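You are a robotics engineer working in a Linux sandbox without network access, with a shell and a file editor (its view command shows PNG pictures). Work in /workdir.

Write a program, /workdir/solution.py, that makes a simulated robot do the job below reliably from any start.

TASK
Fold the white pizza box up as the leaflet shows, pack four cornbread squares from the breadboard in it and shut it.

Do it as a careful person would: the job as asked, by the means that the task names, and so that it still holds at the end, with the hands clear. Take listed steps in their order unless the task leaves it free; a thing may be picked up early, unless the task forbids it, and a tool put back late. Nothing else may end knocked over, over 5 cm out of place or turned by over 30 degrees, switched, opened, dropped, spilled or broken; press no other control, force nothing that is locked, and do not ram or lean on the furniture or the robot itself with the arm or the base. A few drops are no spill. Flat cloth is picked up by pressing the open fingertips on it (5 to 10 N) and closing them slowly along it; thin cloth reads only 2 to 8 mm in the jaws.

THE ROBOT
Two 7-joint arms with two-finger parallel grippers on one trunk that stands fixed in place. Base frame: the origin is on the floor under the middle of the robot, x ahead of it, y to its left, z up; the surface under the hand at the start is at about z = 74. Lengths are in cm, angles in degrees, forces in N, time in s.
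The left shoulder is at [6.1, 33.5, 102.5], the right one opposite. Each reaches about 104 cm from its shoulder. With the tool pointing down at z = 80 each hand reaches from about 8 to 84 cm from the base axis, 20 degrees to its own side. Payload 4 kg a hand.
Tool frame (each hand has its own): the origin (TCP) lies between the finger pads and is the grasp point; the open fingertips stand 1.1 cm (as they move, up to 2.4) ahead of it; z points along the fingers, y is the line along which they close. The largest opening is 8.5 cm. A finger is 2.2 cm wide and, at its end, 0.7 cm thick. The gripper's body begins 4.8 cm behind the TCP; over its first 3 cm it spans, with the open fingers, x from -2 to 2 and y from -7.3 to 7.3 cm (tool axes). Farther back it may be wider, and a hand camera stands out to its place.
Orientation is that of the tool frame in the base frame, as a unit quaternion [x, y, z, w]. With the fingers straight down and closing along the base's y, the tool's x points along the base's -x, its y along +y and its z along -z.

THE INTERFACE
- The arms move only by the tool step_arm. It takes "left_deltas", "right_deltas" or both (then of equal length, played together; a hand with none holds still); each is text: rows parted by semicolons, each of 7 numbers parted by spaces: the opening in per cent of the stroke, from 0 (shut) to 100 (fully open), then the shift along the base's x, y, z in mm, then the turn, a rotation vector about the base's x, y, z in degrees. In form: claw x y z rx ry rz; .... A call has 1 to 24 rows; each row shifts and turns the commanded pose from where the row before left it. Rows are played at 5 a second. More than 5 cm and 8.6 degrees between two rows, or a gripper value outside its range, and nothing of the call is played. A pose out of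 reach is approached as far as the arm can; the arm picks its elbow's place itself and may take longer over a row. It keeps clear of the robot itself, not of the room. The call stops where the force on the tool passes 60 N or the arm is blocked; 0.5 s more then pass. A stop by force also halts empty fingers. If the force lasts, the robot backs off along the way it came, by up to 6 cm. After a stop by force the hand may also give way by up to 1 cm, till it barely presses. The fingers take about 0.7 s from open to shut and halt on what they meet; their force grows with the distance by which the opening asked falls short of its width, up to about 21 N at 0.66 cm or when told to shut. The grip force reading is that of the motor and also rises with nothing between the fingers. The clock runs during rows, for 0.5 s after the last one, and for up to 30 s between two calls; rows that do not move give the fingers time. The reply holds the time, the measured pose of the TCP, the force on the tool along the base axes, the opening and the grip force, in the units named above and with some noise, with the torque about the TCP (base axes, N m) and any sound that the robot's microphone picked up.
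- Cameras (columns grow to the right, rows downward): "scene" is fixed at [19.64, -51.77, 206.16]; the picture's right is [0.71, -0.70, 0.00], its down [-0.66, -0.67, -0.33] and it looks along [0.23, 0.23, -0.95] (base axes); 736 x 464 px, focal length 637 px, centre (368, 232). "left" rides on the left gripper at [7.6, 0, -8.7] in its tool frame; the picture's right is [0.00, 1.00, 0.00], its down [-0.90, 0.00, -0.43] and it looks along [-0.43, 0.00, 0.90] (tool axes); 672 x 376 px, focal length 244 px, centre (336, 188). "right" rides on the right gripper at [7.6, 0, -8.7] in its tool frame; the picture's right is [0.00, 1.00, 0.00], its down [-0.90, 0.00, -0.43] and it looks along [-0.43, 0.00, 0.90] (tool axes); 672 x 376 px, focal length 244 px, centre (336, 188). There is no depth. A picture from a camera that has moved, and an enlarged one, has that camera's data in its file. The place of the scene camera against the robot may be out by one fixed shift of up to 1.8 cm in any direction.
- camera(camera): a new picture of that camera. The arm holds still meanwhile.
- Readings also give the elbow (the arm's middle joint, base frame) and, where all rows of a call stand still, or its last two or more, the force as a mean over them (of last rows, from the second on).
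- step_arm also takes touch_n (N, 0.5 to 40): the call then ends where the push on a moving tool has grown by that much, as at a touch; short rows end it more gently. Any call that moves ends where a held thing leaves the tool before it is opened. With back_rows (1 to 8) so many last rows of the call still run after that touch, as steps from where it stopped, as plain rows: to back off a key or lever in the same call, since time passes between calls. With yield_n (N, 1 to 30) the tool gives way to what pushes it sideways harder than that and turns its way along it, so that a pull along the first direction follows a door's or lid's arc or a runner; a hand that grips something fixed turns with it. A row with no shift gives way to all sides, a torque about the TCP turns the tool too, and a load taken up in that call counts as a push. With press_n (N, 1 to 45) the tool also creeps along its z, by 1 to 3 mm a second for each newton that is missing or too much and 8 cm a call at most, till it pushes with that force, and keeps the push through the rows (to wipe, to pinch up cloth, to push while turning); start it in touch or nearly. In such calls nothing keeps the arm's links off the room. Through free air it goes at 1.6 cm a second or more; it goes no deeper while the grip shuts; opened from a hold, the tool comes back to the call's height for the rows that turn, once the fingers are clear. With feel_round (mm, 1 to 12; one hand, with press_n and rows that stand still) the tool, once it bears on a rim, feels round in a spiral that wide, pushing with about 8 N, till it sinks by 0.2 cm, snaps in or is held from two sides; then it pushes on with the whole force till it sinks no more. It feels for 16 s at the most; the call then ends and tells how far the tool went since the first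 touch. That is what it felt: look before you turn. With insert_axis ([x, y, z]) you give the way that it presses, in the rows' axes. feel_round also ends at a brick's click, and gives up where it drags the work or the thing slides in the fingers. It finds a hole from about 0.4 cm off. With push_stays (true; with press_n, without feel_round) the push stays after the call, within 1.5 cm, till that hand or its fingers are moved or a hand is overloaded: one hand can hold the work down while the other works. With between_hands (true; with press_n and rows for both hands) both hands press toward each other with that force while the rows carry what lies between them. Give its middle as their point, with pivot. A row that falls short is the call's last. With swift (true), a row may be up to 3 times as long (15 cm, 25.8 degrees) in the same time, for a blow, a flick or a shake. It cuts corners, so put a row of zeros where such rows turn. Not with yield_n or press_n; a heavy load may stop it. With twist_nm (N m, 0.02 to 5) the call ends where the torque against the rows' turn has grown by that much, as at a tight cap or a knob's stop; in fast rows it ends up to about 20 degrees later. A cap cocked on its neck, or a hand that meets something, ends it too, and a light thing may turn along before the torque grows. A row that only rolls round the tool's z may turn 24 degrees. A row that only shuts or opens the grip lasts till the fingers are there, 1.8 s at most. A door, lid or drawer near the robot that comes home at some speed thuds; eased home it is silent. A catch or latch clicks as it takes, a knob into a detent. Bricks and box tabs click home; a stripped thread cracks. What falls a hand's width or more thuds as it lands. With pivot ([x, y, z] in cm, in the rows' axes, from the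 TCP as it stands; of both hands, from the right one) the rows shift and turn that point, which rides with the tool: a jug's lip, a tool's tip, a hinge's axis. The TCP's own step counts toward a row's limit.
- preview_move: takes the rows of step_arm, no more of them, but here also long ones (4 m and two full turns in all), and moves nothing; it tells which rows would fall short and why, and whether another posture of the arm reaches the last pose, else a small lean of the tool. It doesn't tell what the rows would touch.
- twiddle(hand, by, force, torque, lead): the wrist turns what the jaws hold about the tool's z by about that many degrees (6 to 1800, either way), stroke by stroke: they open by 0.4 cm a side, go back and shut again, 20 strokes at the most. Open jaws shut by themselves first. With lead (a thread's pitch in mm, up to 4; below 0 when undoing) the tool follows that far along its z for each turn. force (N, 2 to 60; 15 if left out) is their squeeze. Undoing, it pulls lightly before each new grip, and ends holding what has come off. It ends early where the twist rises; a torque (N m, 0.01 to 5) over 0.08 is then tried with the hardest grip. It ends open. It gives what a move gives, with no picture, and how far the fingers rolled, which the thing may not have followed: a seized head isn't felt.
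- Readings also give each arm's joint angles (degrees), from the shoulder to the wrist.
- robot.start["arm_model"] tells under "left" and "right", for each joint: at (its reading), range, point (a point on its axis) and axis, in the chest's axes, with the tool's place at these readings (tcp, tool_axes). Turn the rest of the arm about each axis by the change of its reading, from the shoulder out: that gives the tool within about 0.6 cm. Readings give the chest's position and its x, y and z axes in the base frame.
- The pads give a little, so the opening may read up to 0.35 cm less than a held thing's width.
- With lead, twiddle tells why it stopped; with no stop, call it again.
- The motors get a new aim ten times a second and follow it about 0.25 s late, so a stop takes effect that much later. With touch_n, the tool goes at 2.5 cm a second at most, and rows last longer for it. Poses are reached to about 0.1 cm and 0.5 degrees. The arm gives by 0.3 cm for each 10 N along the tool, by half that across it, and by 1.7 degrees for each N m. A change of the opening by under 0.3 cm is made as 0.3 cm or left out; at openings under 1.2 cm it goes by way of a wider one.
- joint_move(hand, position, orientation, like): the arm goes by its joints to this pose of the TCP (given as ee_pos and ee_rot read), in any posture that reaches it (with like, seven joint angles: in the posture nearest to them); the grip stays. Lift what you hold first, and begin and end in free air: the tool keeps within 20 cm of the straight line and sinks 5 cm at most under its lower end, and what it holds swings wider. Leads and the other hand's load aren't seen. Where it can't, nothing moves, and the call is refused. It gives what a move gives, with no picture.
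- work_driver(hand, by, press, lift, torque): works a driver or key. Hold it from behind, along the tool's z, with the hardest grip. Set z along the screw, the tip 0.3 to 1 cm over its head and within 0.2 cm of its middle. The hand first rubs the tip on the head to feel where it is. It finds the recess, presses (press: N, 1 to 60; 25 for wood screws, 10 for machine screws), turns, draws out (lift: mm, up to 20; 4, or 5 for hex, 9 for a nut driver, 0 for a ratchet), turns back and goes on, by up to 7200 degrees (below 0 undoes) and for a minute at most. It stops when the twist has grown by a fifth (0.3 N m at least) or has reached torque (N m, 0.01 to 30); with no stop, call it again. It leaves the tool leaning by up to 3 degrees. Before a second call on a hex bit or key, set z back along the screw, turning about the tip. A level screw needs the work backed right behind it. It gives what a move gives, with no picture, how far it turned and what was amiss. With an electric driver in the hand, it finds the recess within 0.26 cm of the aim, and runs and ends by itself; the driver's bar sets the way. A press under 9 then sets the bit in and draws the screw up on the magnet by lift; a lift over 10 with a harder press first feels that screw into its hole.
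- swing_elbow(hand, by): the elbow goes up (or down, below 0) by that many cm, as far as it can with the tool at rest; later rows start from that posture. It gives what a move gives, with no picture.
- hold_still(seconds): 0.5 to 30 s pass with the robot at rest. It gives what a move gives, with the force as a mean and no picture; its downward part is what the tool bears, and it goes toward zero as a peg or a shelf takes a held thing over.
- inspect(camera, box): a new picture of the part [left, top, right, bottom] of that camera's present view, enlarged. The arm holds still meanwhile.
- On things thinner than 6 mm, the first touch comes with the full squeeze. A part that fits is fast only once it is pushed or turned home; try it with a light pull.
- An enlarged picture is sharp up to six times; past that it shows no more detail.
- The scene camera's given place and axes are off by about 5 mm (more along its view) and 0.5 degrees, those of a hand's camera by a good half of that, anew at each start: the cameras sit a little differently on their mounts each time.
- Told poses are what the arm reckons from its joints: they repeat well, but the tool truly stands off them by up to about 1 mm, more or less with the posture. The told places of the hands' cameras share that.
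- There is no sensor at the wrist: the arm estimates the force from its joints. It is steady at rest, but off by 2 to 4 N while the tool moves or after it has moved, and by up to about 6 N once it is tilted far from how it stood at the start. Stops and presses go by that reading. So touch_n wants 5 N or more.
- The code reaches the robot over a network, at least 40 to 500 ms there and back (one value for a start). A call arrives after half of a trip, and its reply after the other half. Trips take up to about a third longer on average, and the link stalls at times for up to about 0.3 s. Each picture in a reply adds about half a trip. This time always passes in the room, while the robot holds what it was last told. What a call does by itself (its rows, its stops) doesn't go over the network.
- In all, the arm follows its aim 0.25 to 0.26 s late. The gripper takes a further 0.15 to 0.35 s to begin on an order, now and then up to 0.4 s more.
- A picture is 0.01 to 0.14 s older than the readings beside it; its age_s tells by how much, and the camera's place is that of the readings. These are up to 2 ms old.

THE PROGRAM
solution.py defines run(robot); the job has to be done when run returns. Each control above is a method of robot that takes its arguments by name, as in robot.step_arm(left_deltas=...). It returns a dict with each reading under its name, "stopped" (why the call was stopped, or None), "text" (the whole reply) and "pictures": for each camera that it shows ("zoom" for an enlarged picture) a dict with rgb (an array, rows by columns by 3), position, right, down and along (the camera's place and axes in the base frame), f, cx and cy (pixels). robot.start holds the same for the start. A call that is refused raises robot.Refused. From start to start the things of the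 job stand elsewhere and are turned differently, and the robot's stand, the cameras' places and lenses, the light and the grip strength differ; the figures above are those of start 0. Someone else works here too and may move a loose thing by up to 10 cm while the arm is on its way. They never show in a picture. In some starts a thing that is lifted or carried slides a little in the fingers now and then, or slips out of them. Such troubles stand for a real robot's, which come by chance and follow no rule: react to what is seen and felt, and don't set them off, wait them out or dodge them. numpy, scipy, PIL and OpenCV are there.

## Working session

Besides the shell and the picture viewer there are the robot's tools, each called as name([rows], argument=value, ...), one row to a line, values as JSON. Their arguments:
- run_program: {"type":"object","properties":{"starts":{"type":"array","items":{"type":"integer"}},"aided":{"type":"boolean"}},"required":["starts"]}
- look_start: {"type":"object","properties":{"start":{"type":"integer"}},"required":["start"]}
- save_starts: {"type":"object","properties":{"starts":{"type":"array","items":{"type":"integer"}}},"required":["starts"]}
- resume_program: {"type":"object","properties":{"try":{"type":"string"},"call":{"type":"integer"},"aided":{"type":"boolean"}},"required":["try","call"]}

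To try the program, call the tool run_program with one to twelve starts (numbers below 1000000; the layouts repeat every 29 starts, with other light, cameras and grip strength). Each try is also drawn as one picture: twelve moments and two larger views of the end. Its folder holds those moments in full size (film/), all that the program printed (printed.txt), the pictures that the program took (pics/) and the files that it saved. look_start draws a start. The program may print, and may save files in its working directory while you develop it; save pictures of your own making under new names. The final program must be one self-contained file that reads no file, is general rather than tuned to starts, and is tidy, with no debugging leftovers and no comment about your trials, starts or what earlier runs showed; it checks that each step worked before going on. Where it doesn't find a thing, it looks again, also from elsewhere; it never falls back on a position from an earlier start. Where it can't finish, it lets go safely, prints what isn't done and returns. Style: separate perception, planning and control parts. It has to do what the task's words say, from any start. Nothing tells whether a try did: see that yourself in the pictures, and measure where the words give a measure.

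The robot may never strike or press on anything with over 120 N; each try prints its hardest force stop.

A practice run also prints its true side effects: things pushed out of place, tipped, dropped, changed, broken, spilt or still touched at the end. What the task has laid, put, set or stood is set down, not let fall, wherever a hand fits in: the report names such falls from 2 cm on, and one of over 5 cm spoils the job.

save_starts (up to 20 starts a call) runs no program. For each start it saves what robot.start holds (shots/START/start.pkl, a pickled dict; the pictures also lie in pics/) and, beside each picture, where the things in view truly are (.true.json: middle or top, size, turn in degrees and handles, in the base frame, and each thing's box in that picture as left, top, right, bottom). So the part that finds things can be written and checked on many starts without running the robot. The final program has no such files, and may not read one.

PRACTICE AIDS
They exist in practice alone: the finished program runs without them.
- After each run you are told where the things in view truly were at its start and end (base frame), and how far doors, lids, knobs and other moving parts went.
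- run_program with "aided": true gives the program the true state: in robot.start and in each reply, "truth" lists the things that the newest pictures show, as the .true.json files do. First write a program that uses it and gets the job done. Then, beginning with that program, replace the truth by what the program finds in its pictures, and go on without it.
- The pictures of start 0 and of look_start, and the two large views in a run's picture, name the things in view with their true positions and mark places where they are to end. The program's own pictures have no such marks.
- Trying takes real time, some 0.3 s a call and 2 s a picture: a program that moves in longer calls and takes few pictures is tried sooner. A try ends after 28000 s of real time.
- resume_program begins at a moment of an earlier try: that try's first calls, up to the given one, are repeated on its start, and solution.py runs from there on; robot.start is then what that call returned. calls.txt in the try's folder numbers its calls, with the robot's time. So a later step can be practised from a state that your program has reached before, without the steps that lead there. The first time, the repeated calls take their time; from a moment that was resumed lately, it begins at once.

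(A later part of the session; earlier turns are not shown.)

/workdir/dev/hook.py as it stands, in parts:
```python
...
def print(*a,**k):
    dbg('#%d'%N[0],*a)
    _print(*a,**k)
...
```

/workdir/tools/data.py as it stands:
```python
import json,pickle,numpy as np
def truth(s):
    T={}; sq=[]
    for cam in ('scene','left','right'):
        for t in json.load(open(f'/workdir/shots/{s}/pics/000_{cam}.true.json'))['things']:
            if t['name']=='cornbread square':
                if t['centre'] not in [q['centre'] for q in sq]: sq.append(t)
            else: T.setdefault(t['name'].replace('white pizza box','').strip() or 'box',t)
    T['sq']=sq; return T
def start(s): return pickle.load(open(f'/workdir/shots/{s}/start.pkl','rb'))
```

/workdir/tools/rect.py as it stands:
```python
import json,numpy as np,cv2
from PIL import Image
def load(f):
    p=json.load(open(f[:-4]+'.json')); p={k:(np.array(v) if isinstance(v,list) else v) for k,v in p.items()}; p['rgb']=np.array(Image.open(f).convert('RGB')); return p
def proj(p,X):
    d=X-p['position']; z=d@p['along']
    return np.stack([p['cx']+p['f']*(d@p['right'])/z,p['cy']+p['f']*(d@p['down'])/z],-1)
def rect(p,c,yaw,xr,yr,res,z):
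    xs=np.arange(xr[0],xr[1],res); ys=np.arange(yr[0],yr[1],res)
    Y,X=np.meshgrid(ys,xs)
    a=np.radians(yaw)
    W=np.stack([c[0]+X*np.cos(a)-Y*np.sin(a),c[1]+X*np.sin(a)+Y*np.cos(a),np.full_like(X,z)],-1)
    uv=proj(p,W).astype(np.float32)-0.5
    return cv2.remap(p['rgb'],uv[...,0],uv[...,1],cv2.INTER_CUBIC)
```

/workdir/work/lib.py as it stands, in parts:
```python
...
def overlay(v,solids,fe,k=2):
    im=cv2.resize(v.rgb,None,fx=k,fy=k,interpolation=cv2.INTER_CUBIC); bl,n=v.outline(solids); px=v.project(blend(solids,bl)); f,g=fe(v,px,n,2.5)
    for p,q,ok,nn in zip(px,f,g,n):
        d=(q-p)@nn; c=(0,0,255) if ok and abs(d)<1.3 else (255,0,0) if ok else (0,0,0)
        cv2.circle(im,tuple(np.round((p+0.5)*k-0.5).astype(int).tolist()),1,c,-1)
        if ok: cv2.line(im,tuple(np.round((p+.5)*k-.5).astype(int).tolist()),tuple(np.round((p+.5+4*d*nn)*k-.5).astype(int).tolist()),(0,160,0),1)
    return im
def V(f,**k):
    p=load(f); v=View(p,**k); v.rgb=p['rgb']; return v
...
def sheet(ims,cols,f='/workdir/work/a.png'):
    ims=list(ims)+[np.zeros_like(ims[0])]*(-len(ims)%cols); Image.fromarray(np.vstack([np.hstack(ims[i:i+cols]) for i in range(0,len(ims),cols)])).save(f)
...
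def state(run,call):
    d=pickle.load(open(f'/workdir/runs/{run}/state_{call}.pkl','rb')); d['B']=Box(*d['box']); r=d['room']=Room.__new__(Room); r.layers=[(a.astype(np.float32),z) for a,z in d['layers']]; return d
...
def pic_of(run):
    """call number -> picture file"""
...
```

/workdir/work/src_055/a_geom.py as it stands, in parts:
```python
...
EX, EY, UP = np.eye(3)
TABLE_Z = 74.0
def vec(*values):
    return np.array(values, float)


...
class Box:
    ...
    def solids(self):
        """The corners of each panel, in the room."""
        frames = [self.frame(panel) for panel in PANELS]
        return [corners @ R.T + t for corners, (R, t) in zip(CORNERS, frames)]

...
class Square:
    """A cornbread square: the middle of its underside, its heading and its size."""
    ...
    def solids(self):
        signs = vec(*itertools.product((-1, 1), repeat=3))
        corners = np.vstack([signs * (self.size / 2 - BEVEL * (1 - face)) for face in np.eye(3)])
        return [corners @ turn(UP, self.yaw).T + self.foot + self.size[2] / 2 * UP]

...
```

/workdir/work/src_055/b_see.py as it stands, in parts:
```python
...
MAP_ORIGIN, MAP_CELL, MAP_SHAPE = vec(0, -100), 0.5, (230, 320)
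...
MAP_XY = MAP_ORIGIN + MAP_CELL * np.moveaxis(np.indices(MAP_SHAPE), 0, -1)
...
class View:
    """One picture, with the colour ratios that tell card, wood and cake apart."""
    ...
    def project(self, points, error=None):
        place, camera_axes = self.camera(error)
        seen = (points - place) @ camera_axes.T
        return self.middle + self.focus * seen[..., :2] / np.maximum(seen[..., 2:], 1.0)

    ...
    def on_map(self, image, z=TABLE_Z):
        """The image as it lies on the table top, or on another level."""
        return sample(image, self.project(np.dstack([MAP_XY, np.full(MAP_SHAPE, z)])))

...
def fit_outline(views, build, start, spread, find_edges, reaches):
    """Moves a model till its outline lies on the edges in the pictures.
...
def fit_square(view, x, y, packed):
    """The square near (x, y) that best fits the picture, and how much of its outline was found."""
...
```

```bash
cd /workdir && cat src/e_job.py
```

```text
# ======================================================================================
# Control: the job
# ======================================================================================
UPRIGHT = 80.0               # walls and wings have to stand at least this steeply
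SQUEEZE = 0.41               # the jaws are told to shut this far below a square's width
GENTLE = 7.0                 # N at which a move near the squares is given up


class Job:
    def __init__(self, robot):
        self.arms = Arms(robot)
        self.eyes = Eyes(self.arms)
        self.packed, self.locked = [], False
        self.changed, self.awkward, self.failures = [], [], 0

    @property
    def box(self):
        return self.eyes.box

    def expect(self, folds):
        self.eyes.box = self.box.folded(folds)

    def is_up(self, panels, least=UPRIGHT):
        return all(self.box.angle(panel) > least for panel in panels)

    # ---- the order of the work ---------------------------------------------------------
    def steps(self):
        """Each step: what it brings about, the test for that, the means, and the room that it needs."""
        back_ears, front_ears = ([("ear", sx, sy) for sx in (1, -1)] for sy in (1, -1))
        return [
            ("a side wall is raised", lambda: max(map(self.box.angle, SIDES)) > 52, self.raise_first_side, None),
            ("both side walls stand", lambda: self.is_up(SIDES), self.raise_side, side_work),
            ("the back ears are folded in", lambda: self.is_up(back_ears, 60), lambda: self.fold_ears("right", back_ears), wall_work),
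            ("the front ears are folded in", lambda: self.is_up(front_ears, 60), lambda: self.fold_ears("left", front_ears), wall_work),
            ("the front wall is rolled over and locked", lambda: self.locked and self.is_up(["front"], 75), self.fold_front, wall_work),
            ("the wings are folded", lambda: self.is_up(WINGS, 88), self.fold_wing, lid_work),
            ("the flap is folded", lambda: self.is_up(["flap"], 38), lambda: self.fold(["flap"], (84,), 3), lid_work),
            ("the back wall and lid are raised", lambda: self.is_up(["back"], 25), self.raise_lid, lid_work),
            ("four squares are packed", lambda: len(self.packed) >= 4, self.pack, lid_work),
            ("the lid is shut", lambda: self.box.angle("back") + self.box.angle("lid") > 174, self.shut, lid_work)]

    def run(self):
        steps = self.steps()
        try:
            self.eyes.survey()
            while steps:
                self.carry_out(*steps[0])
                steps.pop(0)
        except Trouble as trouble:
            print("Stopped because %s. Not done: %s." % (trouble, "; ".join(step[0] for step in steps)))
        self.arms.let_go()

    def carry_out(self, what, done, act, work):
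        """Acts and looks till the step is done; after trouble the hands let go and begin anew."""
        self.awkward = []
        for self.failures in range(7):
            if done():
                return
            self.changed = []
            try:
                if work:
                    self.make_room(work)
                act()
            except Trouble as trouble:
                print("Trying again, because %s." % trouble)
                self.awkward += [self.box] * isinstance(trouble, OutOfReach)
                self.arms.let_go()
            self.eyes.find_box(self.changed)
        if not done():
            raise Trouble("the tries ran out")

    # ---- shared moves ------------------------------------------------------------------
    def pinch(self, hand):
        self.arms.grip(hand, 0)
        self.check_card(hand)

    def check_card(self, hand):
        if not 0.15 < self.arms.width(hand) < 0.7:
            raise Trouble("the %s hand has not got the card" % hand)

    def hold_down(self, hand, pose, force, sideways=0 * EX):
        self.arms.travel(hand, backed(pose, 5), 90)
        self.eyes.confirm(hand)
        self.arms.press(hand, pose, force, sideways)
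        self.eyes.confirm()

    def make_room(self, work):
        """Slides the box by a side wall to where the hands can do this work."""
        arms = self.arms
        for _ in range(2):
            goal = plan_place(self.box, self.eyes.room, work, self.awkward)
            if goal is None:
                return
            crease, path = plan_slide(self.box, goal, self.eyes.room)
            angle, height = min(self.box.angle(crease.panel), 90), 3.5 if self.packed else 2.4
            low, high = (on_panel(angle, radius, 0)[0] for radius in (2.4, WALL))
            middle, opening = (low + high) / 2, high - low + 2.4
            arms.travel("right", crease.tips(middle, 6.5, 0, opening))
            self.eyes.confirm("right")
            arms.lower("right", crease.tips(middle, height, 0, opening))
            arms.move("right", [crease.tips(part * middle, height, 0, part * opening) for part in np.linspace(1, 0, 7)])
            self.pinch("right")
            arms.move("right", [raised(pose, height - 2.4) for pose in path], 1.5)
            arms.grip("right", opening + middle)
            arms.move("right", [raised(arms.aim["right"], 6)], 1.5)
            self.eyes.box = goal
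            self.eyes.find_box()

    # ---- panels that lie flat ------------------------------------------------------------
    def find_edge(self, hand, crease, preload):
        """Slides a finger over the table against the free edge and gives the thrust that it has there."""
        arms, start, reach = self.arms, crease.length + 1.5, crease.length - preload
        arms.move(hand, [crease.push(start, 0.6)], 0.7)
        arms.settle(hand)
        arms.move(hand, [crease.push(start, -0.4)], 0.25)
        for _ in range(4):
            arms.move(hand, [crease.push(reach, -0.4)], 0.25)
            bent = (tip(arms.pose(hand)) - tip(arms.aim[hand])) @ crease.out
            if bent > preload - 0.15:
                crease.origin = crease.origin + np.clip(reach + bent - crease.length + 0.15, -0.8, 0.8) * crease.out
                return (bent + 0.15) / GIVE[0]
            reach -= preload - bent + 0.1
            if reach < crease.length - preload - 1.0:
                break
        raise Trouble("the finger finds no edge")

    def lift_edge(self, crease):
        """Levers a flat panel off the table by its edge, so that a finger can get under it."""
        thrust, length = self.find_edge("right", crease, 1.25), crease.length
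        self.arms.move("right", [crease.stroke(angle, thrust) for angle in [*range(0, 61, 3), 60, 60, 60]])
        self.arms.move("right", [crease.stroke(30 + 30 * part, thrust, part) for part in np.linspace(1, 0, 7)]
                       + [crease.push(length + 1.6, length / 2 + 0.5)], 1.0)

    def push_over(self, crease, top, seconds):
        """Bends a panel from below to the top angle, holds it there till it takes a set, and eases it back."""
        arms, angles, rest = self.arms, np.arange(top, 14, -4)[::-1], rest_angle(top)
        arms.move("right", [crease.push(crease.length + 1.6, 0.4)], 1.0)
        arms.settle("right")
        arms.move("right", [crease.sweep(angle) for angle in angles if angle < 70], 1.0, touch_n=16)
        arms.move("right", [crease.sweep(angle) for angle in angles if angle >= 70], 1.0)
        arms.wait(seconds)
        parts = np.linspace(1, 0, 12)
        if top < 100:
            back = [crease.sweep(rest + part * (top - rest), part) for part in parts]
            back.append(shifted(back[-1], 0.8 * crease.out))
        else:
            back = [crease.stroke(rest + 6 + part * (top - rest - 6), 0, part / 2) for part in parts]
        arms.move("right", back + [shifted(back[-1], 0.2 * crease.out + UP), shifted(back[-1], 0.5 * crease.out + 4 * UP)], 1.0)

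    def fold(self, panels, tops, seconds=6):
        crease, hold, top = plan_fold(self.box, self.eyes.room, panels, tops, self.failures)
        self.arms.travel("right", crease.push(crease.length + 1.5, 2.0))
        self.hold_down("left", hold, 27, 8.5 * crease.out)
        self.changed = [crease.panel]
        if self.box.angle(crease.panel) < 15:
            self.lift_edge(crease)
        self.push_over(crease, top, seconds)
        self.expect({crease.panel: rest_angle(top) - 3})
        self.arms.lift_off("left")

    def raise_first_side(self):
        self.fold(SIDES, (150, 130, 110))

    def raise_side(self):
        self.fold([min(SIDES, key=self.box.angle)], (150,))

    def fold_wing(self):
        self.fold([min(WINGS, key=self.box.angle)], (159,))

    # ---- ears and front wall -------------------------------------------------------------
    def fold_ears(self, hand, panels):
        arms = self.arms
        ears = [Ear(hand, self.box, panel) for panel in panels if self.box.angle(panel) < 60]
        if hand == "right":
            arms.travel(hand, ears[0].approach(7))
        self.hold_down(OTHER[hand], base_hold(self.box, OTHER[hand]), 12)
        for ear in ears:
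            arms.travel(hand, ear.approach(6))
            arms.lower(hand, ear.approach(2.7))
            self.pinch(hand)
            arms.move(hand, [ear.pose(angle) for angle in np.linspace(ear.start, Ear.TOP, 19)])
            arms.wait(6)
            self.check_card(hand)
            arms.move(hand, [ear.pose(angle) for angle in np.linspace(Ear.TOP, 86, 8)])
            arms.grip(hand, 2.5)
            arms.move(hand, [ear.pose(86, 8, 2.5)], 1.5)
            self.expect({ear.panel: 83})
        if hand == "left":
            arms.rest(hand)
        arms.lift_off(OTHER[hand])

    def lift_inner_wall(self):
        """Creases the inner wall first, so that its tabs will later come down over their slots."""
        arms, crease = self.arms, Crease.for_hand("left", self.box, "top")
        arms.travel("left", crease.push(crease.length + 1.5, 2.0))
        thrust = self.find_edge("left", crease, 1.5)
        self.changed = ["inner"]
        arms.move("left", [crease.on_edge(angle, np.interp(angle, [6, 18, 60], [thrust, 21, 20]), min(3.5, angle / 9))
                           for angle in range(0, 88, 3)])
        arms.wait(3)
        arms.move("left", [crease.on_edge(52 + 35 * part, 18 * part, 3.5 * part) for part in np.linspace(1, 0, 8)]
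                  + [crease.push(crease.length + 1.5, crease.length + 2)], 1.0)
        self.expect({"inner": 48})

    def lift_front_wall(self, front):
        """Takes the inner wall by its faces, bends it further and raises the front wall by it."""
        arms = self.arms
        self.changed = ["inner"]
        arms.travel("left", front.grip(0, 66, 6.5, 4.6))
        arms.move("left", [front.grip(0, 66, 2.2, opening) for opening in np.linspace(4.6, 0, 8)], 1.5)
        self.pinch("left")
        arms.move("left", [front.grip(0, bend, 1.75) for bend in np.linspace(66, 110, 8)])
        arms.wait(3)
        self.changed = ["front"]
        arms.move("left", [front.grip(58 * part, np.interp(part, [0, 0.6, 1], [110, 70, 62])) for part in np.linspace(0, 1, 12)])
        arms.wait(5)
        arms.move("left", [front.grip(wall, 62) for wall in np.linspace(58, 35, 5)])
        arms.grip("left", 3)
        arms.move("left", [front.grip(35, 62, 6.5, 3)], 1.5)
        self.expect({"front": 31, "inner": 58})

    def lock_front_wall(self, front):
        """The left hand rolls the double wall over the ears; the right one presses its tabs into their slots."""
        arms, scoop = self.arms, front.scoop()
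        arms.travel("left", scoop[0], 92)
        arms.move("left", scoop[1:3], 1.0)
        self.changed = ["front"]
        self.expect({"front": 52, "top": 33, "inner": 72})
        try:
            arms.move("left", scoop[3:] + front.roll())
            arms.move("left", [opened(arms.aim["left"], 0.5)] * 3)
            if not 0.75 < arms.width("left") < 1.25:
                raise Trouble("the inner wall does not lie against the ears")
            arms.lift_off("right")
            self.press_tabs_home(front.top())
        finally:
            here = arms.pose("left")
            arms.move("left", [opened(here, opening) for opening in np.linspace(here[2], 3 if self.locked else STROKE, 8)])
            arms.move("left", [backed(arms.aim["left"], 8)], 1.5)

    def press_tabs_home(self, top):
        arms = self.arms
        arms.move("right", [raised(top, 3)])
        arms.move("right", [raised(top, 0.3)], 1.0)
        clicks, idle = arms.clicks, arms.force("right")[2]
        for depth in np.arange(0.5, 3.1, 0.5):
            arms.move("right", [raised(top, -depth)], 0.25)
            if arms.force("right")[2] - idle > 40:
                break
        arms.wait(4)
        self.locked = arms.clicks > clicks
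        if self.locked:
            self.expect({"front": 90, "top": 85, "inner": 95, **dict.fromkeys(SIDES, 88),
                         **{("ear", sx, -1): 90 for sx in (1, -1)}})
        arms.move("right", [top, raised(top, 6)], 0.7)

    def fold_front(self):
        front = Front(self.box)
        self.hold_down("right", base_hold(self.box, "right"), 27, -8.5 * self.box.R @ EY)
        if self.box.angle("inner") < 25:
            self.lift_inner_wall()
        if self.box.angle("front") < 20:
            self.lift_front_wall(front)
        self.lock_front_wall(front)

    # ---- lid -------------------------------------------------------------------------------
    def raise_lid(self):
        """Raises the back wall and the lid by the flap, and lets them spring back to a slant."""
        arms, lid, flap = self.arms, Lid(self.box), min(self.box.angle("flap"), 53)
        arms.travel("right", lid.by_flap(0, flap + 8, 6.5, 4.2))
        self.hold_down("left", lid.base_hold(), 18)
        arms.move("right", [lid.by_flap(0, flap + 8, 2.4, opening) for opening in (4.2, 3, 2, 1, 0)], 1.5)
        self.pinch("right")
        self.changed = ["back"]
        arms.move("right", [lid.by_flap(angle, flap + np.interp(angle, [0, 20, 105], [8, 0, -20])) for angle in np.linspace(0, 105, 30)])
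        arms.wait(5)
        arms.move("right", [lid.by_flap(44 + 61 * part, flap - 20 * part) for part in np.linspace(1, 0, 14)])
        arms.grip("right", 3)
        arms.move("right", [lid.by_flap(44, flap, 7, 3)], 1.5)
        self.expect({"back": 39, "lid": 2.5})
        arms.lift_off("left")

    def shut(self):
        """The right hand swings the lid over; the left one tucks the flap in and presses the lid home."""
        arms, lid = self.arms, Lid(self.box)
        start = self.box.angle("back") + self.box.angle("lid") - 11
        arms.travel("right", (lid.behind(start)[0] + 14 * UP, *lid.astride(100)[1:]), 100)
        arms.move("right", [lid.behind(start)])
        self.hold_down("left", lid.wall_hold(), 20)
        arms.move("right", [lid.astride(start)], 1.5)
        arms.settle("right")
        self.changed = ["back"]
        arms.move("right", [lid.astride(angle) for angle in np.arange(149, start, -2.5)[::-1]])
        arms.lift_off("left")
        arms.travel("left", shifted(lid.tucking(149, 30), 2 * UP - 2 * lid.out), 92)
        arms.move("left", [lid.tucking(149, 30)], 1.0)
        arms.settle("left")
        self.tuck_flap(lid)
        above = lid.finger(-15.3, 9.5)
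        arms.move("left", [raised(arms.aim["left"], 3.5), above], 1.5)
        arms.follow({"left": [raised(above, -4.2)], "right": [lid.astride(178)]}, 0.5)
        arms.move("right", [shifted(arms.aim["right"], by) for by in (1.5 * UP + lid.out, 7 * UP + 3 * lid.out)], 1.0)
        arms.wait(3)
        arms.move("left", [above], 0.7)
        self.expect({"back": 88, "lid": 92, "flap": 88})
        self.changed = ["lid"]

    def tuck_flap(self, lid):
        arms, parts = self.arms, np.linspace(0, 1, 17)[1:]
        gives = [0.25 * max(0, 1.2 * part - 0.2) * lid.out for part in parts]
        arms.follow({"left": [shifted(lid.tucking(149 + 13 * part, 40 + 65 * part), give) for part, give in zip(parts, gives)],
                     "right": [shifted(lid.astride(149 + 13 * part), -give) for part, give in zip(parts, gives)]})
        wanted = CARD / 2 - lid.flap_point(162, 107, 3.0, CARD / 2)[0]
        for _ in range(3):
            right = arms.pose("right")
            behind = tip(right, y=right[2] / 2 * np.sign(right[1][:, 1] @ lid.out))
            extra = min((behind - tip(arms.pose("left"), x=-1.1)) @ lid.out - wanted, 0.7)
            if extra < 0.15:
                break
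            arms.follow({hand: [shifted(arms.aim[hand], share * extra * lid.out)] for hand, share in (("left", 0.9), ("right", -0.5))})
        left, squeeze = arms.aim["left"], arms.aim["right"][0] - lid.astride(162)[0]
        drop, parts = 6.0 - lid.flap_point(162, 105, 3.0, CARD / 2)[1], np.linspace(0, 1, 7)[1:]
        arms.follow({"left": [raised(left, drop * min(1, 1.5 * part)) for part in parts],
                     "right": [shifted(lid.astride(162 + 9 * part), squeeze) for part in parts]})
        arms.follow({"left": [shifted(arms.aim["left"], 0.5 * UP - 2.5 * lid.out)], "right": [lid.astride(171)]}, 0.45)

    # ---- squares ---------------------------------------------------------------------------
    def pack(self):
        self.packed = self.eyes.find_packed()
        for _ in range(4 - len(self.packed)):
            self.transfer(free_slot(self.box, self.packed))
            self.packed = self.eyes.find_packed()

    def transfer(self, slot):
        """Takes one square into the box; if the way is barred, the square is put back."""
        arms, eyes = self.arms, self.eyes
        square, grip = choose_square(eyes.find_loose(), self.box, slot)
        arms.travel("left", raised(grip, 6))
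        square, others = eyes.find_again(square)
        plan = plan_transfer(square, others, self.box, slot)
        if not plan:
            raise Trouble("there is no longer room to take the square")
        self.take(plan[0])
        grip, place = (opened(pose, arms.aim["left"][2]) for pose in plan)
        height = place[0][2] + 5.8
        try:
            self.carry(place, height)
            eyes.confirm()
            self.set_down(place)
        except Trouble:
            if self.has_square():
                self.carry(grip, height)
                self.set_down(grip)
            raise

    def has_square(self):
        return self.arms.squeeze("left") > 1.2

    def take(self, grip):
        """Shuts the fingers on a square, only as far as it takes to hold it."""
        arms = self.arms
        arms.travel("left", raised(grip, 3), 80)
        try:
            arms.lower("left", grip, GENTLE)
            for width in sorted(CAKE[:2], reverse=True):
                arms.move("left", [opened(grip, width - SQUEEZE)] * 4)
                arms.wait(0.5)
                if self.has_square():
                    return
            raise Trouble("the fingers missed the square")
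        except Trouble:
            self.leave_square(grip[2])
            raise

    def carry(self, goal, height):
        arms, here = self.arms, self.arms.aim["left"]
        arms.move("left", [raised(here, height - here[0][2])], 1.5)
        if self.has_square():
            arms.travel("left", raised(goal, height - goal[0][2]), height, 2.5)
        if not self.has_square():
            raise Trouble("the square slipped out")

    def set_down(self, place):
        """A touch shortly above the place means that the square has slid down in the fingers and already stands."""
        try:
            self.arms.lower("left", place, GENTLE)
        except Trouble:
            if self.arms.pose("left")[0][2] > place[0][2] + 1.8:
                raise
        self.leave_square(place[2] + SQUEEZE + 0.6)

    def leave_square(self, opening):
        self.arms.move("left", [opened(self.arms.aim["left"], opening)] * 3)
        self.arms.move("left", [raised(self.arms.aim["left"], 6)], 1.5)


def run(robot):
    Job(robot).run()
```

```bash
cd /workdir && cat > work/t20.py <<'EOF'
exec(open('/workdir/work/lib.py').read())
a=pic_of('055_start36'); b=pic_of('055_start51')
ims=[load(a[377])['rgb'],load(a[379])['rgb'],load(b[355])['rgb'] if 355 in b else load(b[357])['rgb'],load(b[357])['rgb']]
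print(sorted(k for k in a if 370<k<395), sorted(k for k in b if 350<k<375))
sheet(ims,2)
EOF
python3 work/t20.py; tools/lg 055_start36 '374-381' x | cut -c1-400; tools/lg 055_start51 '353-359' x | cut -c1-400
```

```text
[375, 377, 379, 385, 387, 391, 393] [353, 355, 357, 363, 365, 369, 371, 373]
#374 t=931 view_from/travel  | (47.7 -19.2 180)
   squares [(51.3, -22.7, 74.3, 0)] true [(51.2, -22.6, 75.8, 179), (64.0, 13.8, 76.5, 85), (63.1, 5.9, 76.5, 80), (73.2, 12.7, 76.5, 82)]
#376 t=935 view_from/travel L e(0,0,0) F(1,0,-1) w0.00/19 | (47.7 -19.2 180)
   squares [(63.1, 6.4, 75.0, 170), (63.8, 13.5, 75.0, 83), (73.3, 12.4, 75.0, 82)] true [(51.2, -22.6, 75.8, 179), (64.0, 13.8, 76.5, 85), (63.1, 5.9, 76.5, 80), (73.2, 12.7, 76.5, 82)]
#378 t=938 transfer/travel L e(0,0,0) F(1,-1,-2) w6.16/0 | (47.7 -19.2 180)
   squares [(64.6, 13.6, 75.0, 84)] true [(64.0, 13.8, 76.5, 85), (63.1, 5.9, 76.5, 80), (73.2, 12.7, 76.5, 82)]
#379 Trying again, because the square is no longer where it was.
#380 t=940 let_go/unload L e(0,0,0) F(1,-2,-2) w6.16/0 | (47.7 -19.2 180)
#381 t=941 let_go/unload L e(0,0,0) F(1,-2,-2) w6.16/0 | (47.7 -19.2 180)
   squares [] true [(67.2, 15.9, 76.5, 88), (67.0, 23.9, 76.5, 93), (76.2, 24.0, 76.5, 90), (76.4, 16.1, 76.5, 94)]
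#354 t=874 view_from/travel L e(0,0,0) F(0,-1,3) w0.00/27 | (47.3 -19.2 179)
   squares [(67.4, 16.1, 75.0, 89), (67.2, 24.0, 75.0, 94), (76.2, 24.4, 75.0, 93), (76.4, 16.4, 75.0, 95)] true [(67.2, 15.9, 76.5, 88), (67.0, 23.9, 76.5, 93), (76.2, 24.0, 76.5, 90), (76.4, 16.1, 76.5, 94)]
#356 t=877 transfer/travel L e(0,0,0) F(-1,0,1) w6.08/0 | (47.3 -19.2 179)
   squares [(67.4, 16.0, 75.0, 89), (76.1, 24.0, 75.0, 90)] true [(67.2, 15.9, 76.5, 88), (67.0, 23.9, 76.5, 93), (76.2, 24.0, 76.5, 90), (76.4, 16.1, 76.5, 94)]
#357 Trying again, because the square is no longer where it was.
#358 t=879 let_go/unload L e(0,0,0) F(-2,0,2) w6.08/0 | (47.3 -19.2 179)
#359 t=880 let_go/unload L e(0,0,0) F(-2,0,2) w6.08/0 | (47.3 -19.2 179)
```

View /workdir/work/a.png

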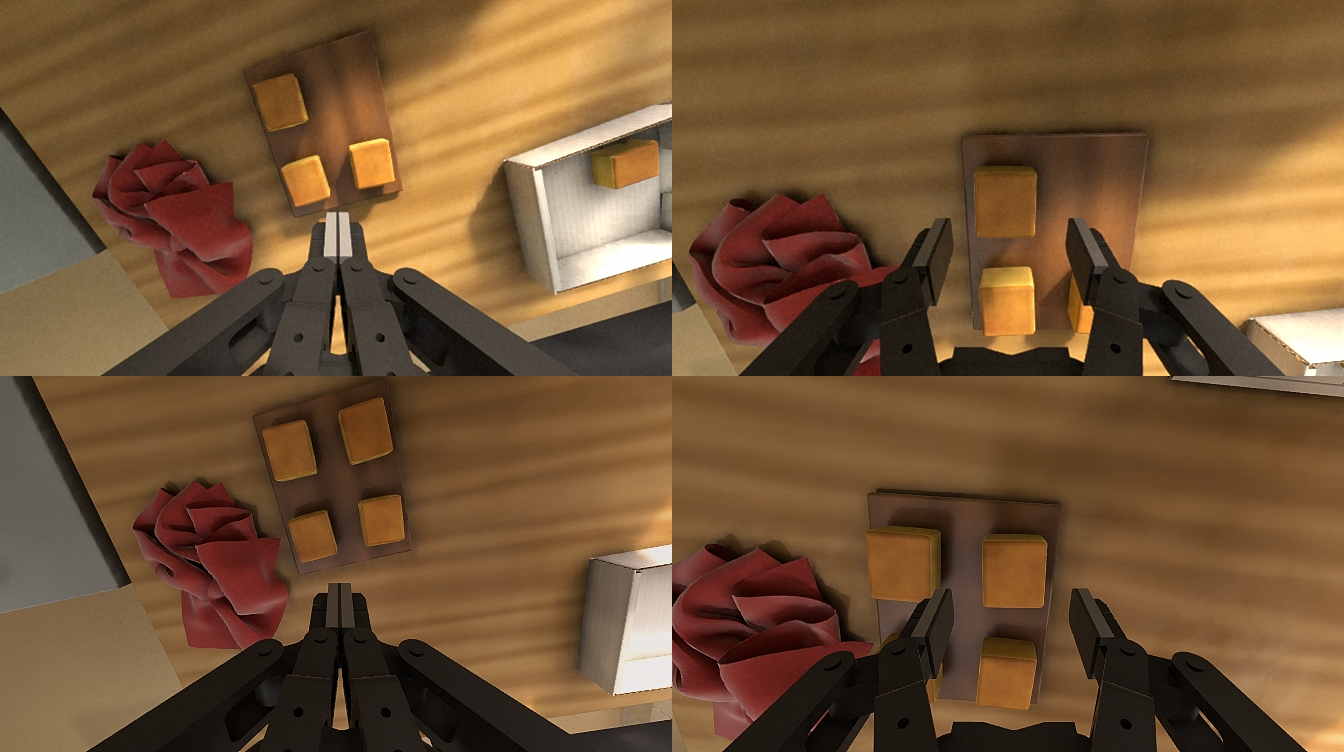

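```bash
cd /workdir && cat work/t15.py; cat dev/hook.py; cat > work/t21.py <<'EOF'
exec(open('/workdir/work/lib.py').read())
for run,c,w,t in (('055_start36',379,6.16,(73.2,12.7)),('055_start51',357,6.08,(76.4,16.1))):
    v=V(pic_of(run)[c],opening=w)
    level = TABLE_Z + 2.5
    seen, glow, cake = (v.on_map(image, level) for image in (v.clear, v.glow * v.clear, v.cake))
    radius = np.linalg.norm(np.indices((21, 21)) - 10, axis=0) * MAP_CELL
    def mean(image, where):
        kernel = where.astype(np.float32) / where.sum()
        return cv2.filter2D(image, -1, kernel) / np.maximum(cv2.filter2D(seen, -1, kernel), 1e-3)
    disc, ring = radius < 2.1, (radius > 3.4) & (radius < 4.6)
    i,j=np.round((vec(*t)-MAP_ORIGIN)/MAP_CELL).astype(int)
    print(run,'wood_blue',v.wood_blue,'whole',cv2.blur(seen,(11,11))[i,j],'cake',mean(cake,disc)[i,j],'contrast',(mean(glow,disc)-mean(glow,ring))[i,j], 'blue',v.on_map(v.blue,level)[i,j],'green',v.on_map(v.green,level)[i,j])
    s,sh=fit_square(v,*t,False); print(s.foot,s.yaw,sh)
EOF
python3 work/t21.py
```

```text
from lib import *
import sys,re
run=sys.argv[1]; P=pic_of(run); L=open(f'/workdir/runs/{run}/log.txt').read()
d=state(run,int(sys.argv[2])); B=d['B']
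for m in re.finditer(r'#(\d+) pic left (\S+)\n   squares (.*) true (.*)',L):
    c=int(m[1])
    if c>int(sys.argv[3]) or c<int(sys.argv[2]): continue
    v=V(P[c],error=d['errors']['left'],opening=6.1 if 'transfer' in m[2] else 0); T=np.array(eval(m[4]))
    r=find_squares(v,B,'packed' in m[2])
    print(c,m[2],[(np.round((q.foot-T[np.argmin(np.linalg.norm(T[:,:2]-q.foot[:2],axis=1)),:3])+(0,0,1.5),1).tolist(),round(q.yaw%180)) for q in r])
import pickle,time,traceback
SQ=[]; LAST=[]; N=[0]; TR={}; T0=time.time()
def _extra(r): return [l[:300] for l in r['text'].split('\n') if l.strip() and not l.startswith(('left_','right_','chest','time_s')) and 'joints allow' not in l]
def _note(r):
    if not r.get('truth'): return
    TR.clear(); sq=[]
    for t in r['truth']:
        n=t['name'].replace('white pizza box','').strip() or 'box'
        if n=='cornbread square': sq.append(t)
        else: TR[n]=t
    TR['sq']=sq
def _short(n): return ''.join(w[0] for w in n.split())
def angles():
    b=TR.get('box')
    sq=[(*t['centre'],round(t['yaw'])%180,round(t.get('tilt',0))) for t in TR.get('sq',[])]; new=[q for q in sq if q not in SQ]; SQ.extend(new)
    return ('(%s %s %s) '%(*b['centre'][:2],round(b['yaw'])%360) if b else '')+('SQ%s '%str(new).replace(' ','') if new else '')+' '.join(_short(n)+'=%.0f'%t['now'] for n,t in sorted(TR.items()) if 'now' in t and abs(t['now'])>1.5)
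def _pn(p):
    if isinstance(p,str): return {'front':'fw','top':'wt','inner':'iw','back':'bw','lid':'l','flap':'lf'}[p]
    return 'lr'[p[1]>0]+{'side':'s','wing':'lw','ear':'fb'[p[-1]>0]+'e'}[p[0]]
def _est(b): return '(%.1f %.1f %.0f) '%(*b.centre[:2],b.yaw%360)+' '.join('%s=%.0f'%(_pn(p),v) for p,v in sorted(b.folds.items(),key=lambda k:_pn(k[0])))
def _v(v,n): return '('+','.join('%g'%(round(x,n)+0) for x in v)+')'
def _state(s): return ' '.join('%s e%s F%s w%.2f/%.0f'%(h[0].upper(),_v(s.pose(h)[0]-s.aim[h][0],1),_v(s.force(h),0),s.pose(h)[2],s.squeeze(h)) for h in HANDS if s.aim[h][0][2]<96)+' J[%s %s]'%tuple(_v(s.reading[h+'_joint angles'],0) for h in HANDS)
LOG=open('log.txt','w')
PEND=[]
def _flush():
    while PEND: h,s,t=PEND.pop(0); _print(h,_state(s),'|',*t,file=LOG,flush=True)
def dbg(*a): _flush(); _print(*a,file=LOG,flush=True)
_print=print
def print(*a,**k):
    dbg('#%d'%N[0],*a)
    _print(*a,**k)
_call=Arms.call
def _dcall(s,name,**k):
    _flush(); r=_call(s,name,**k); N[0]+=1; _note(r); LAST[:]=[name,k,r]
    who='/'.join(f.name for f in [f for f in traceback.extract_stack()[:-1] if f.name not in ('follow','move','w','<listcomp>','<lambda>','<genexpr>','carry_out','run','grip','wait','view')][-2:])
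    if name=='camera': dbg('#%d pic %s %s'%(N[0],k['camera'],who))
    else:
        PEND.append(('#%d t=%.0f %s'%(N[0],s.reading['time_s'],who),s,[angles(),*_extra(r)]))
        if r.get('stopped') and 'held thing' not in r['stopped']: dbg('   joints',r['left_joint angles'],r['right_joint angles'])
    return r
Arms.call=_dcall
def _wrap(name,after):
    f=globals()[name]
    def w(*a,**k):
        r=f(*a,**k); after(r,*a,**k); return r
    globals()[name]=w
_wrap('wood_instead',lambda r,*a: dbg('   wood %.1f'%r))
_wrap('refit_box',lambda r,*a: dbg('   share %.2f'%r[1]))
_wrap('plan_place',lambda r,b,room,work,*a: r and dbg('   PLACE',work.__name__,_est(r)[:20]))
_wrap('plan_fold',lambda r,b,*a,**k: dbg('   FOLD',r and (r[0].panel,r[2],np.round(b.local(r[0].origin)[:2]).tolist(),np.round(b.local(tip(r[1]))[:2]).tolist(),round(np.degrees(np.arccos(-r[1][1][2,2]))))))
_wrap('find_squares',lambda r,v,*a,**k: dbg('   squares',[(*np.round(q.foot,1).tolist(),round(q.yaw%180)) for q in r],'true',[(*t['centre'],round(t['yaw']%180)) for t in TR.get('sq',[])]))
JOB=[]
def _save():
    j=JOB[0]; e=j.eyes
    pickle.dump(dict(errors=e.errors,box=(*e.box.centre[:2],e.box.yaw,e.box.folds),layers=[(d.astype(np.float16),z) for d,z in e.room.layers],squares=[(*q.foot,q.yaw) for q in e.squares],
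        packed=[(*q.foot,q.yaw) for q in j.packed],job={k:v for k,v in vars(j).items() if isinstance(v,(bool,int,float))},aim=j.arms.aim),open('state_%d.pkl'%N[0],'wb'))
def _method(cls,name,after):
    f=getattr(cls,name)
    def w(s,*a,**k):
        r=f(s,*a,**k); after(s); return r
    setattr(cls,name,w)
def _seen(e):
    dbg('#%d SEEN t=%.0f %s\n     TRUE %s'%(N[0],e.arms.reading['time_s'],_est(e.box),angles())); _save()
_method(Eyes,'find_box',_seen); _method(Eyes,'survey',_seen)
def run(robot):
    j=Job(robot); JOB.append(j); _note(robot.start)
    if 'STATE' in globals():
        import base64,zlib
        d=pickle.loads(zlib.decompress(base64.b64decode(STATE))); e=j.eyes
        e.errors=d['errors']; e.box=Box(*d['box']); e.room=Room.__new__(Room); e.room.layers=[(a.astype(np.float32),z) for a,z in d['layers']]
        e.squares=[Square(*q) for q in d['squares']]; j.packed=[Square(*q) for q in d['packed']]; vars(j).update(d['job']); e.survey=lambda:None
        for h in HANDS: j.arms.aim[h]=opened(j.arms.aim[h],d['aim'][h][2])
    j.run(); print('END t=%.0f calls=%d real=%.0f'%(j.arms.reading['time_s'],N[0],time.time()-T0))
055_start36 wood_blue 0.41223925 whole 1.0 cake 1.0 contrast 1.0329714 blue 0.2808689 green 0.64203125
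[73.19687093 12.47578505 74.99978852] 82.34529540187971 0.56
055_start51 wood_blue 0.41385788 whole 1.0 cake 1.0 contrast 1.5272512 blue 0.26769763 green 0.62019396
[76.86086173 15.85871824 74.99952654] 94.25363465845065 0.8421052631578947
```

```bash
cd /workdir && ls runs/055_start36/*.pkl | tail -30 | tr '\n' ' '; cat > work/t21.py <<'EOF'
exec(open('/workdir/work/lib.py').read())
ims=[]
for run,c,w,t in (('055_start36',379,6.16,(73.2,12.7)),('055_start51',357,6.08,(76.4,16.1))):
    sts=sorted(int(f.split('_')[-1][:-4]) for f in glob.glob(f'/workdir/runs/{run}/state_*.pkl'))
    d=state(run,max(k for k in sts if k<c))
    v=V(pic_of(run)[c],opening=w,error=d['errors']['left'])
    level = TABLE_Z + 2.5
    seen, glow, cake = (v.on_map(image, level) for image in (v.clear, v.glow * v.clear, v.cake))
    radius = np.linalg.norm(np.indices((21, 21)) - 10, axis=0) * MAP_CELL
    def mean(image, where):
        kernel = where.astype(np.float32) / where.sum()
        return cv2.filter2D(image, -1, kernel) / np.maximum(cv2.filter2D(seen, -1, kernel), 1e-3)
    disc, ring = radius < 2.1, (radius > 3.4) & (radius < 4.6)
    whole = cv2.blur(seen, (11, 11)) > 0.8
    contrast = np.where(whole & (mean(cake, disc) > 0.7), mean(glow, disc) - mean(glow, ring), 0)
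    peaks = (contrast > 0.3) & (contrast == cv2.dilate(contrast, np.ones((13, 13))))
    for p in MAP_XY[peaks]:
        s,sh=fit_square(v,*p,False); print(run,p,s.foot.round(2),round(s.yaw),round(sh,2))
        if np.linalg.norm(p-t)<2:
            im=overlay(v,s.solids(),View.cake_edges,4); c0=(v.project(s.foot+1.5*UP)*4).astype(int)
            ims.append(im[c0[1]-250:c0[1]+250,c0[0]-250:c0[0]+250])
            g=cv2.resize(np.clip((v.glow-v.glow[c0[1]//4,c0[0]//4])*80+200,0,255).astype(np.uint8),None,fx=4,fy=4)[c0[1]-250:c0[1]+250,c0[0]-250:c0[0]+250]
            ims.append(np.dstack([g]*3))
sheet(ims,2)
EOF
python3 work/t21.py
```

```text
runs/055_start36/state_104.pkl runs/055_start36/state_141.pkl runs/055_start36/state_16.pkl runs/055_start36/state_179.pkl runs/055_start36/state_235.pkl runs/055_start36/state_265.pkl runs/055_start36/state_295.pkl runs/055_start36/state_325.pkl runs/055_start36/state_353.pkl runs/055_start36/state_389.pkl runs/055_start36/state_405.pkl runs/055_start36/state_421.pkl runs/055_start36/state_438.pkl runs/055_start36/state_45.pkl runs/055_start36/state_454.pkl runs/055_start36/state_470.pkl runs/055_start36/state_486.pkl runs/055_start36/state_60.pkl runs/055_start36/state_90.pkl 055_start36 [64.5 13.5] [64.57 13.59 75.  ] 84 0.91
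055_start36 [73.5 12.5] [73.5  12.51 75.  ] 82 0.6
055_start51 [67.5 16. ] [67.38 15.96 75.  ] 89 0.65
055_start51 [76.  16.5] [76.56 16.15 75.  ] 94 0.52
055_start51 [76.5 24. ] [76.07 24.02 75.  ] 90 0.68
```

View /workdir/work/a.png

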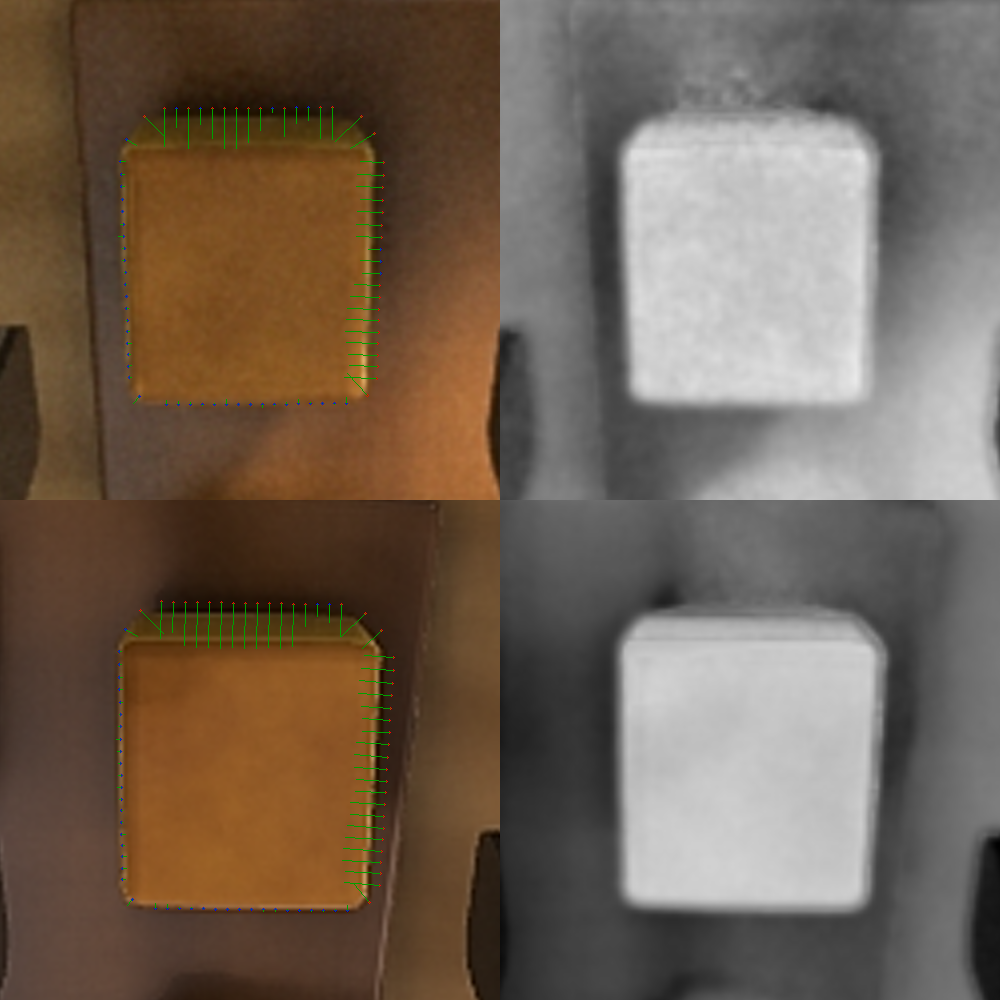

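```bash
cd /workdir && python3 - <<'EOF'
import json,glob,collections
c=collections.Counter()
for f in sorted(glob.glob('/workdir/shots/*/pics/000_left.true.json')+glob.glob('/workdir/shots/*/pics/000_scene.true.json')):
    d=json.load(open(f))
    things=d if isinstance(d,list) else d.get('things',d)
    for t in things:
        if 'square' in t['name'] or 'board' in t['name']: c[(t['name'],tuple(t['size']),t.get('centre',t.get('top'))[2])]+=1
print(c)
EOF
cat > work/t22.py <<'EOF'
exec(open('/workdir/work/lib.py').read())
import re
for run in sorted(glob.glob('/workdir/runs/055_start*/')):
    run=run.split('/')[-2]; P=pic_of(run); L=open(f'/workdir/runs/{run}/log.txt').read()
    d=state(run,16); out=[]
    for m in list(re.finditer(r'#(\d+) pic left (transfer/find_again)\n   squares (.*) true (.*)',L))[:4]:
        c=int(m[1]); v=V(P[c],error=d['errors']['left'],opening=6.1); T=np.array(eval(m[4]))
        t=T[np.argmin([np.linalg.norm(v.project(q[:3])-(336,205)) for q in T])]
        def b(p): return Square(*p[:4],(p[4],p[5],3.0)).solids(),None
        r1=fit_outline([v],lambda p:(Square(*p).solids(),None),(t[0],t[1],75,t[3]),vec(2,2,2,30),View.cake_edges,(12,6,3,2.5))
        r2=fit_outline([v],b,(t[0],t[1],75,t[3],4.6,5.2),vec(2,2,.01,30,1,1),View.cake_edges,(12,6,3,2.5))
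        out.append('%s %.2f|%s'%((r1[0][:3]-(t[0],t[1],75)).round(1),r1[1]/max(1,r1[2]),r2[0][4:].round(2)))
    print(run,d['errors']['left'].round(2),'\n    ',*out)
EOF
python3 work/t22.py
```

```text
Counter({('cornbread square', (4.6, 5.2, 3.0), 76.5): 232, ('breadboard', (15.0, 19.0, 1.0), 74.5): 42})Traceback (most recent call last):
  File "/workdir/work/t22.py", line 5, in <module>
    d=state(run,16); out=[]
  File "<string>", line 43, in state
FileNotFoundError: [Errno 2] No such file or directory: '/workdir/runs/055_start31/state_16.pkl'
```

```bash
cd /workdir && sed -i "s/d=state(run,16)/d=state(run,min(int(f.split('_')[-1][:-4]) for f in glob.glob(f'\/workdir\/runs\/{run}\/state_*.pkl')))/" work/t22.py && python3 work/t22.py
```

```text
055_start31 [ 0.27  0.03 -0.03 -0.01 -0.14 -0.18] 
     [-0.1  0.  -0. ] 0.91|[4.57 5.23] [-0.  -0.   0.1] 0.89|[4.62 5.25] [-0.1  0.  -0.2] 0.85|[4.51 5.25] [-0.2 -0.1 -0.2] 0.99|[4.56 5.14]
055_start33 [-0.15  0.01  0.02  0.02  0.05 -0.11] 
     [-0.   0.1  0.1] 0.91|[4.59 5.31] [-0.   0.1  0. ] 0.95|[4.59 5.23] [-0.1  0.2 -1.2] 0.76|[4.28 5.33] [-0.6  0.2 -1.1] 0.72|[4.31 5.33]
055_start35 [ 0.3   0.12  0.14  0.01  0.01 -0.13] 
     [ 0.  -0.1  0. ] 0.95|[4.61 5.17] [-0.  -0.1 -0.2] 0.97|[4.56 5.13] [-0.  -0.2 -0.1] 0.88|[4.58 5.27] [-0.1 -0.1 -0.2] 0.93|[4.56 5.12]
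055_start36 [-0.04 -0.26 -0.13 -0.13  0.08 -0.2 ] 
     [ 0.3 -0.2 -0.1] 0.95|[4.3  5.15] [ 0.  -0.1 -0.5] 0.93|[4.46 5.04] [ 0.  -0.  -0.6] 0.97|[4.46 4.99] [ 0.1 -0.1 -0.5] 0.92|[4.47 5.03]
055_start37 [-0.17 -0.16  0.59  0.25 -0.02  0.18] 
     [ 0.2 -0.  -0.1] 0.96|[4.56 5.09] [ 0.  -0.  -0.3] 0.97|[4.51 5.15] [ 0.1 -0.  -0.1] 0.95|[4.55 5.22] [ 0.  -0.  -0.3] 0.99|[4.51 5.14]
055_start38 [-0.14  0.07  0.05  0.06  0.15 -0.09] 
     [-0.   0.1 -0.4] 1.00|[4.5  5.04] [ 0.   0.1 -0.4] 1.00|[4.46 5.11] [ 0.   0.1 -0.4] 1.00|[4.49 5.05] [ 0.   0.1 -0.4] 1.00|[4.46 5.08]
055_start39 [ 0.15  0.21 -0.16  0.05 -0.15  0.09] 
     [-0.  -0.1  0.4] 0.93|[4.65 5.39] [ 0.1 -0.   0.6] 0.84|[4.75 5.41] [0.  0.1 0.5] 0.86|[4.65 5.36] [ 0.2 -0.1  0.8] 0.78|[4.85 5.26]
055_start40 [ 0.33 -0.55 -0.05 -0.25 -0.12  0.05] 
     [0.2 0.2 0. ] 0.93|[4.58 5.26] [ 0.1  0.2 -0.2] 0.99|[4.54 5.12] [ 0.1  0.2 -0.2] 0.86|[4.53 5.26] [ 0.2  0.1 -0.1] 0.95|[4.54 5.2 ]
055_start41 [ 0.01  0.1   0.04 -0.03  0.13 -0.01] 
     [ 0.1 -0.4 -0.3] 1.00|[4.55 5.05] [-0.  -0.5 -0.6] 0.96|[4.46 4.99] [-0.  -0.4 -0.6] 0.95|[4.49 4.99] [ 0.2  0.2 -0.2] 0.92|[4.48 5.16]
055_start46 [ 0.13  0.02  0.51 -0.01  0.15  0.14] 
     [ 0.2 -0.2 -0.1] 1.00|[4.54 5.24] [ 0.2 -0.2 -0.2] 0.92|[4.52 5.19] [-0.2 -0.  -1.1] 0.93|[4.3  5.17] [ 0.2 -0.2 -0.2] 0.96|[4.49 5.18]
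055_start51 [-0.33  0.36  0.54 -0.05  0.16  0.02] 
     [-0.2  0.1 -0.7] 0.92|[4.42 4.88] [-0.2  0.1 -0.7] 0.97|[4.42 4.9 ] [-0.2  0.1 -0.7] 0.99|[4.42 4.9 ] [-0.2  0.1 -0.7] 0.96|[4.42 4.97]
055_start57 [-0.42 -0.   -0.43  0.32 -0.31  0.23] 
     [ 0.1  0.5 -1. ] 0.88|[4.34 5.19] [ 0.   0.4 -0.2] 0.82|[4.67 5.08] [0.3 0.3 0.2] 0.89|[4.63 5.26] [-0.2  0.5 -1.2] 0.98|[4.25 5.28]
```

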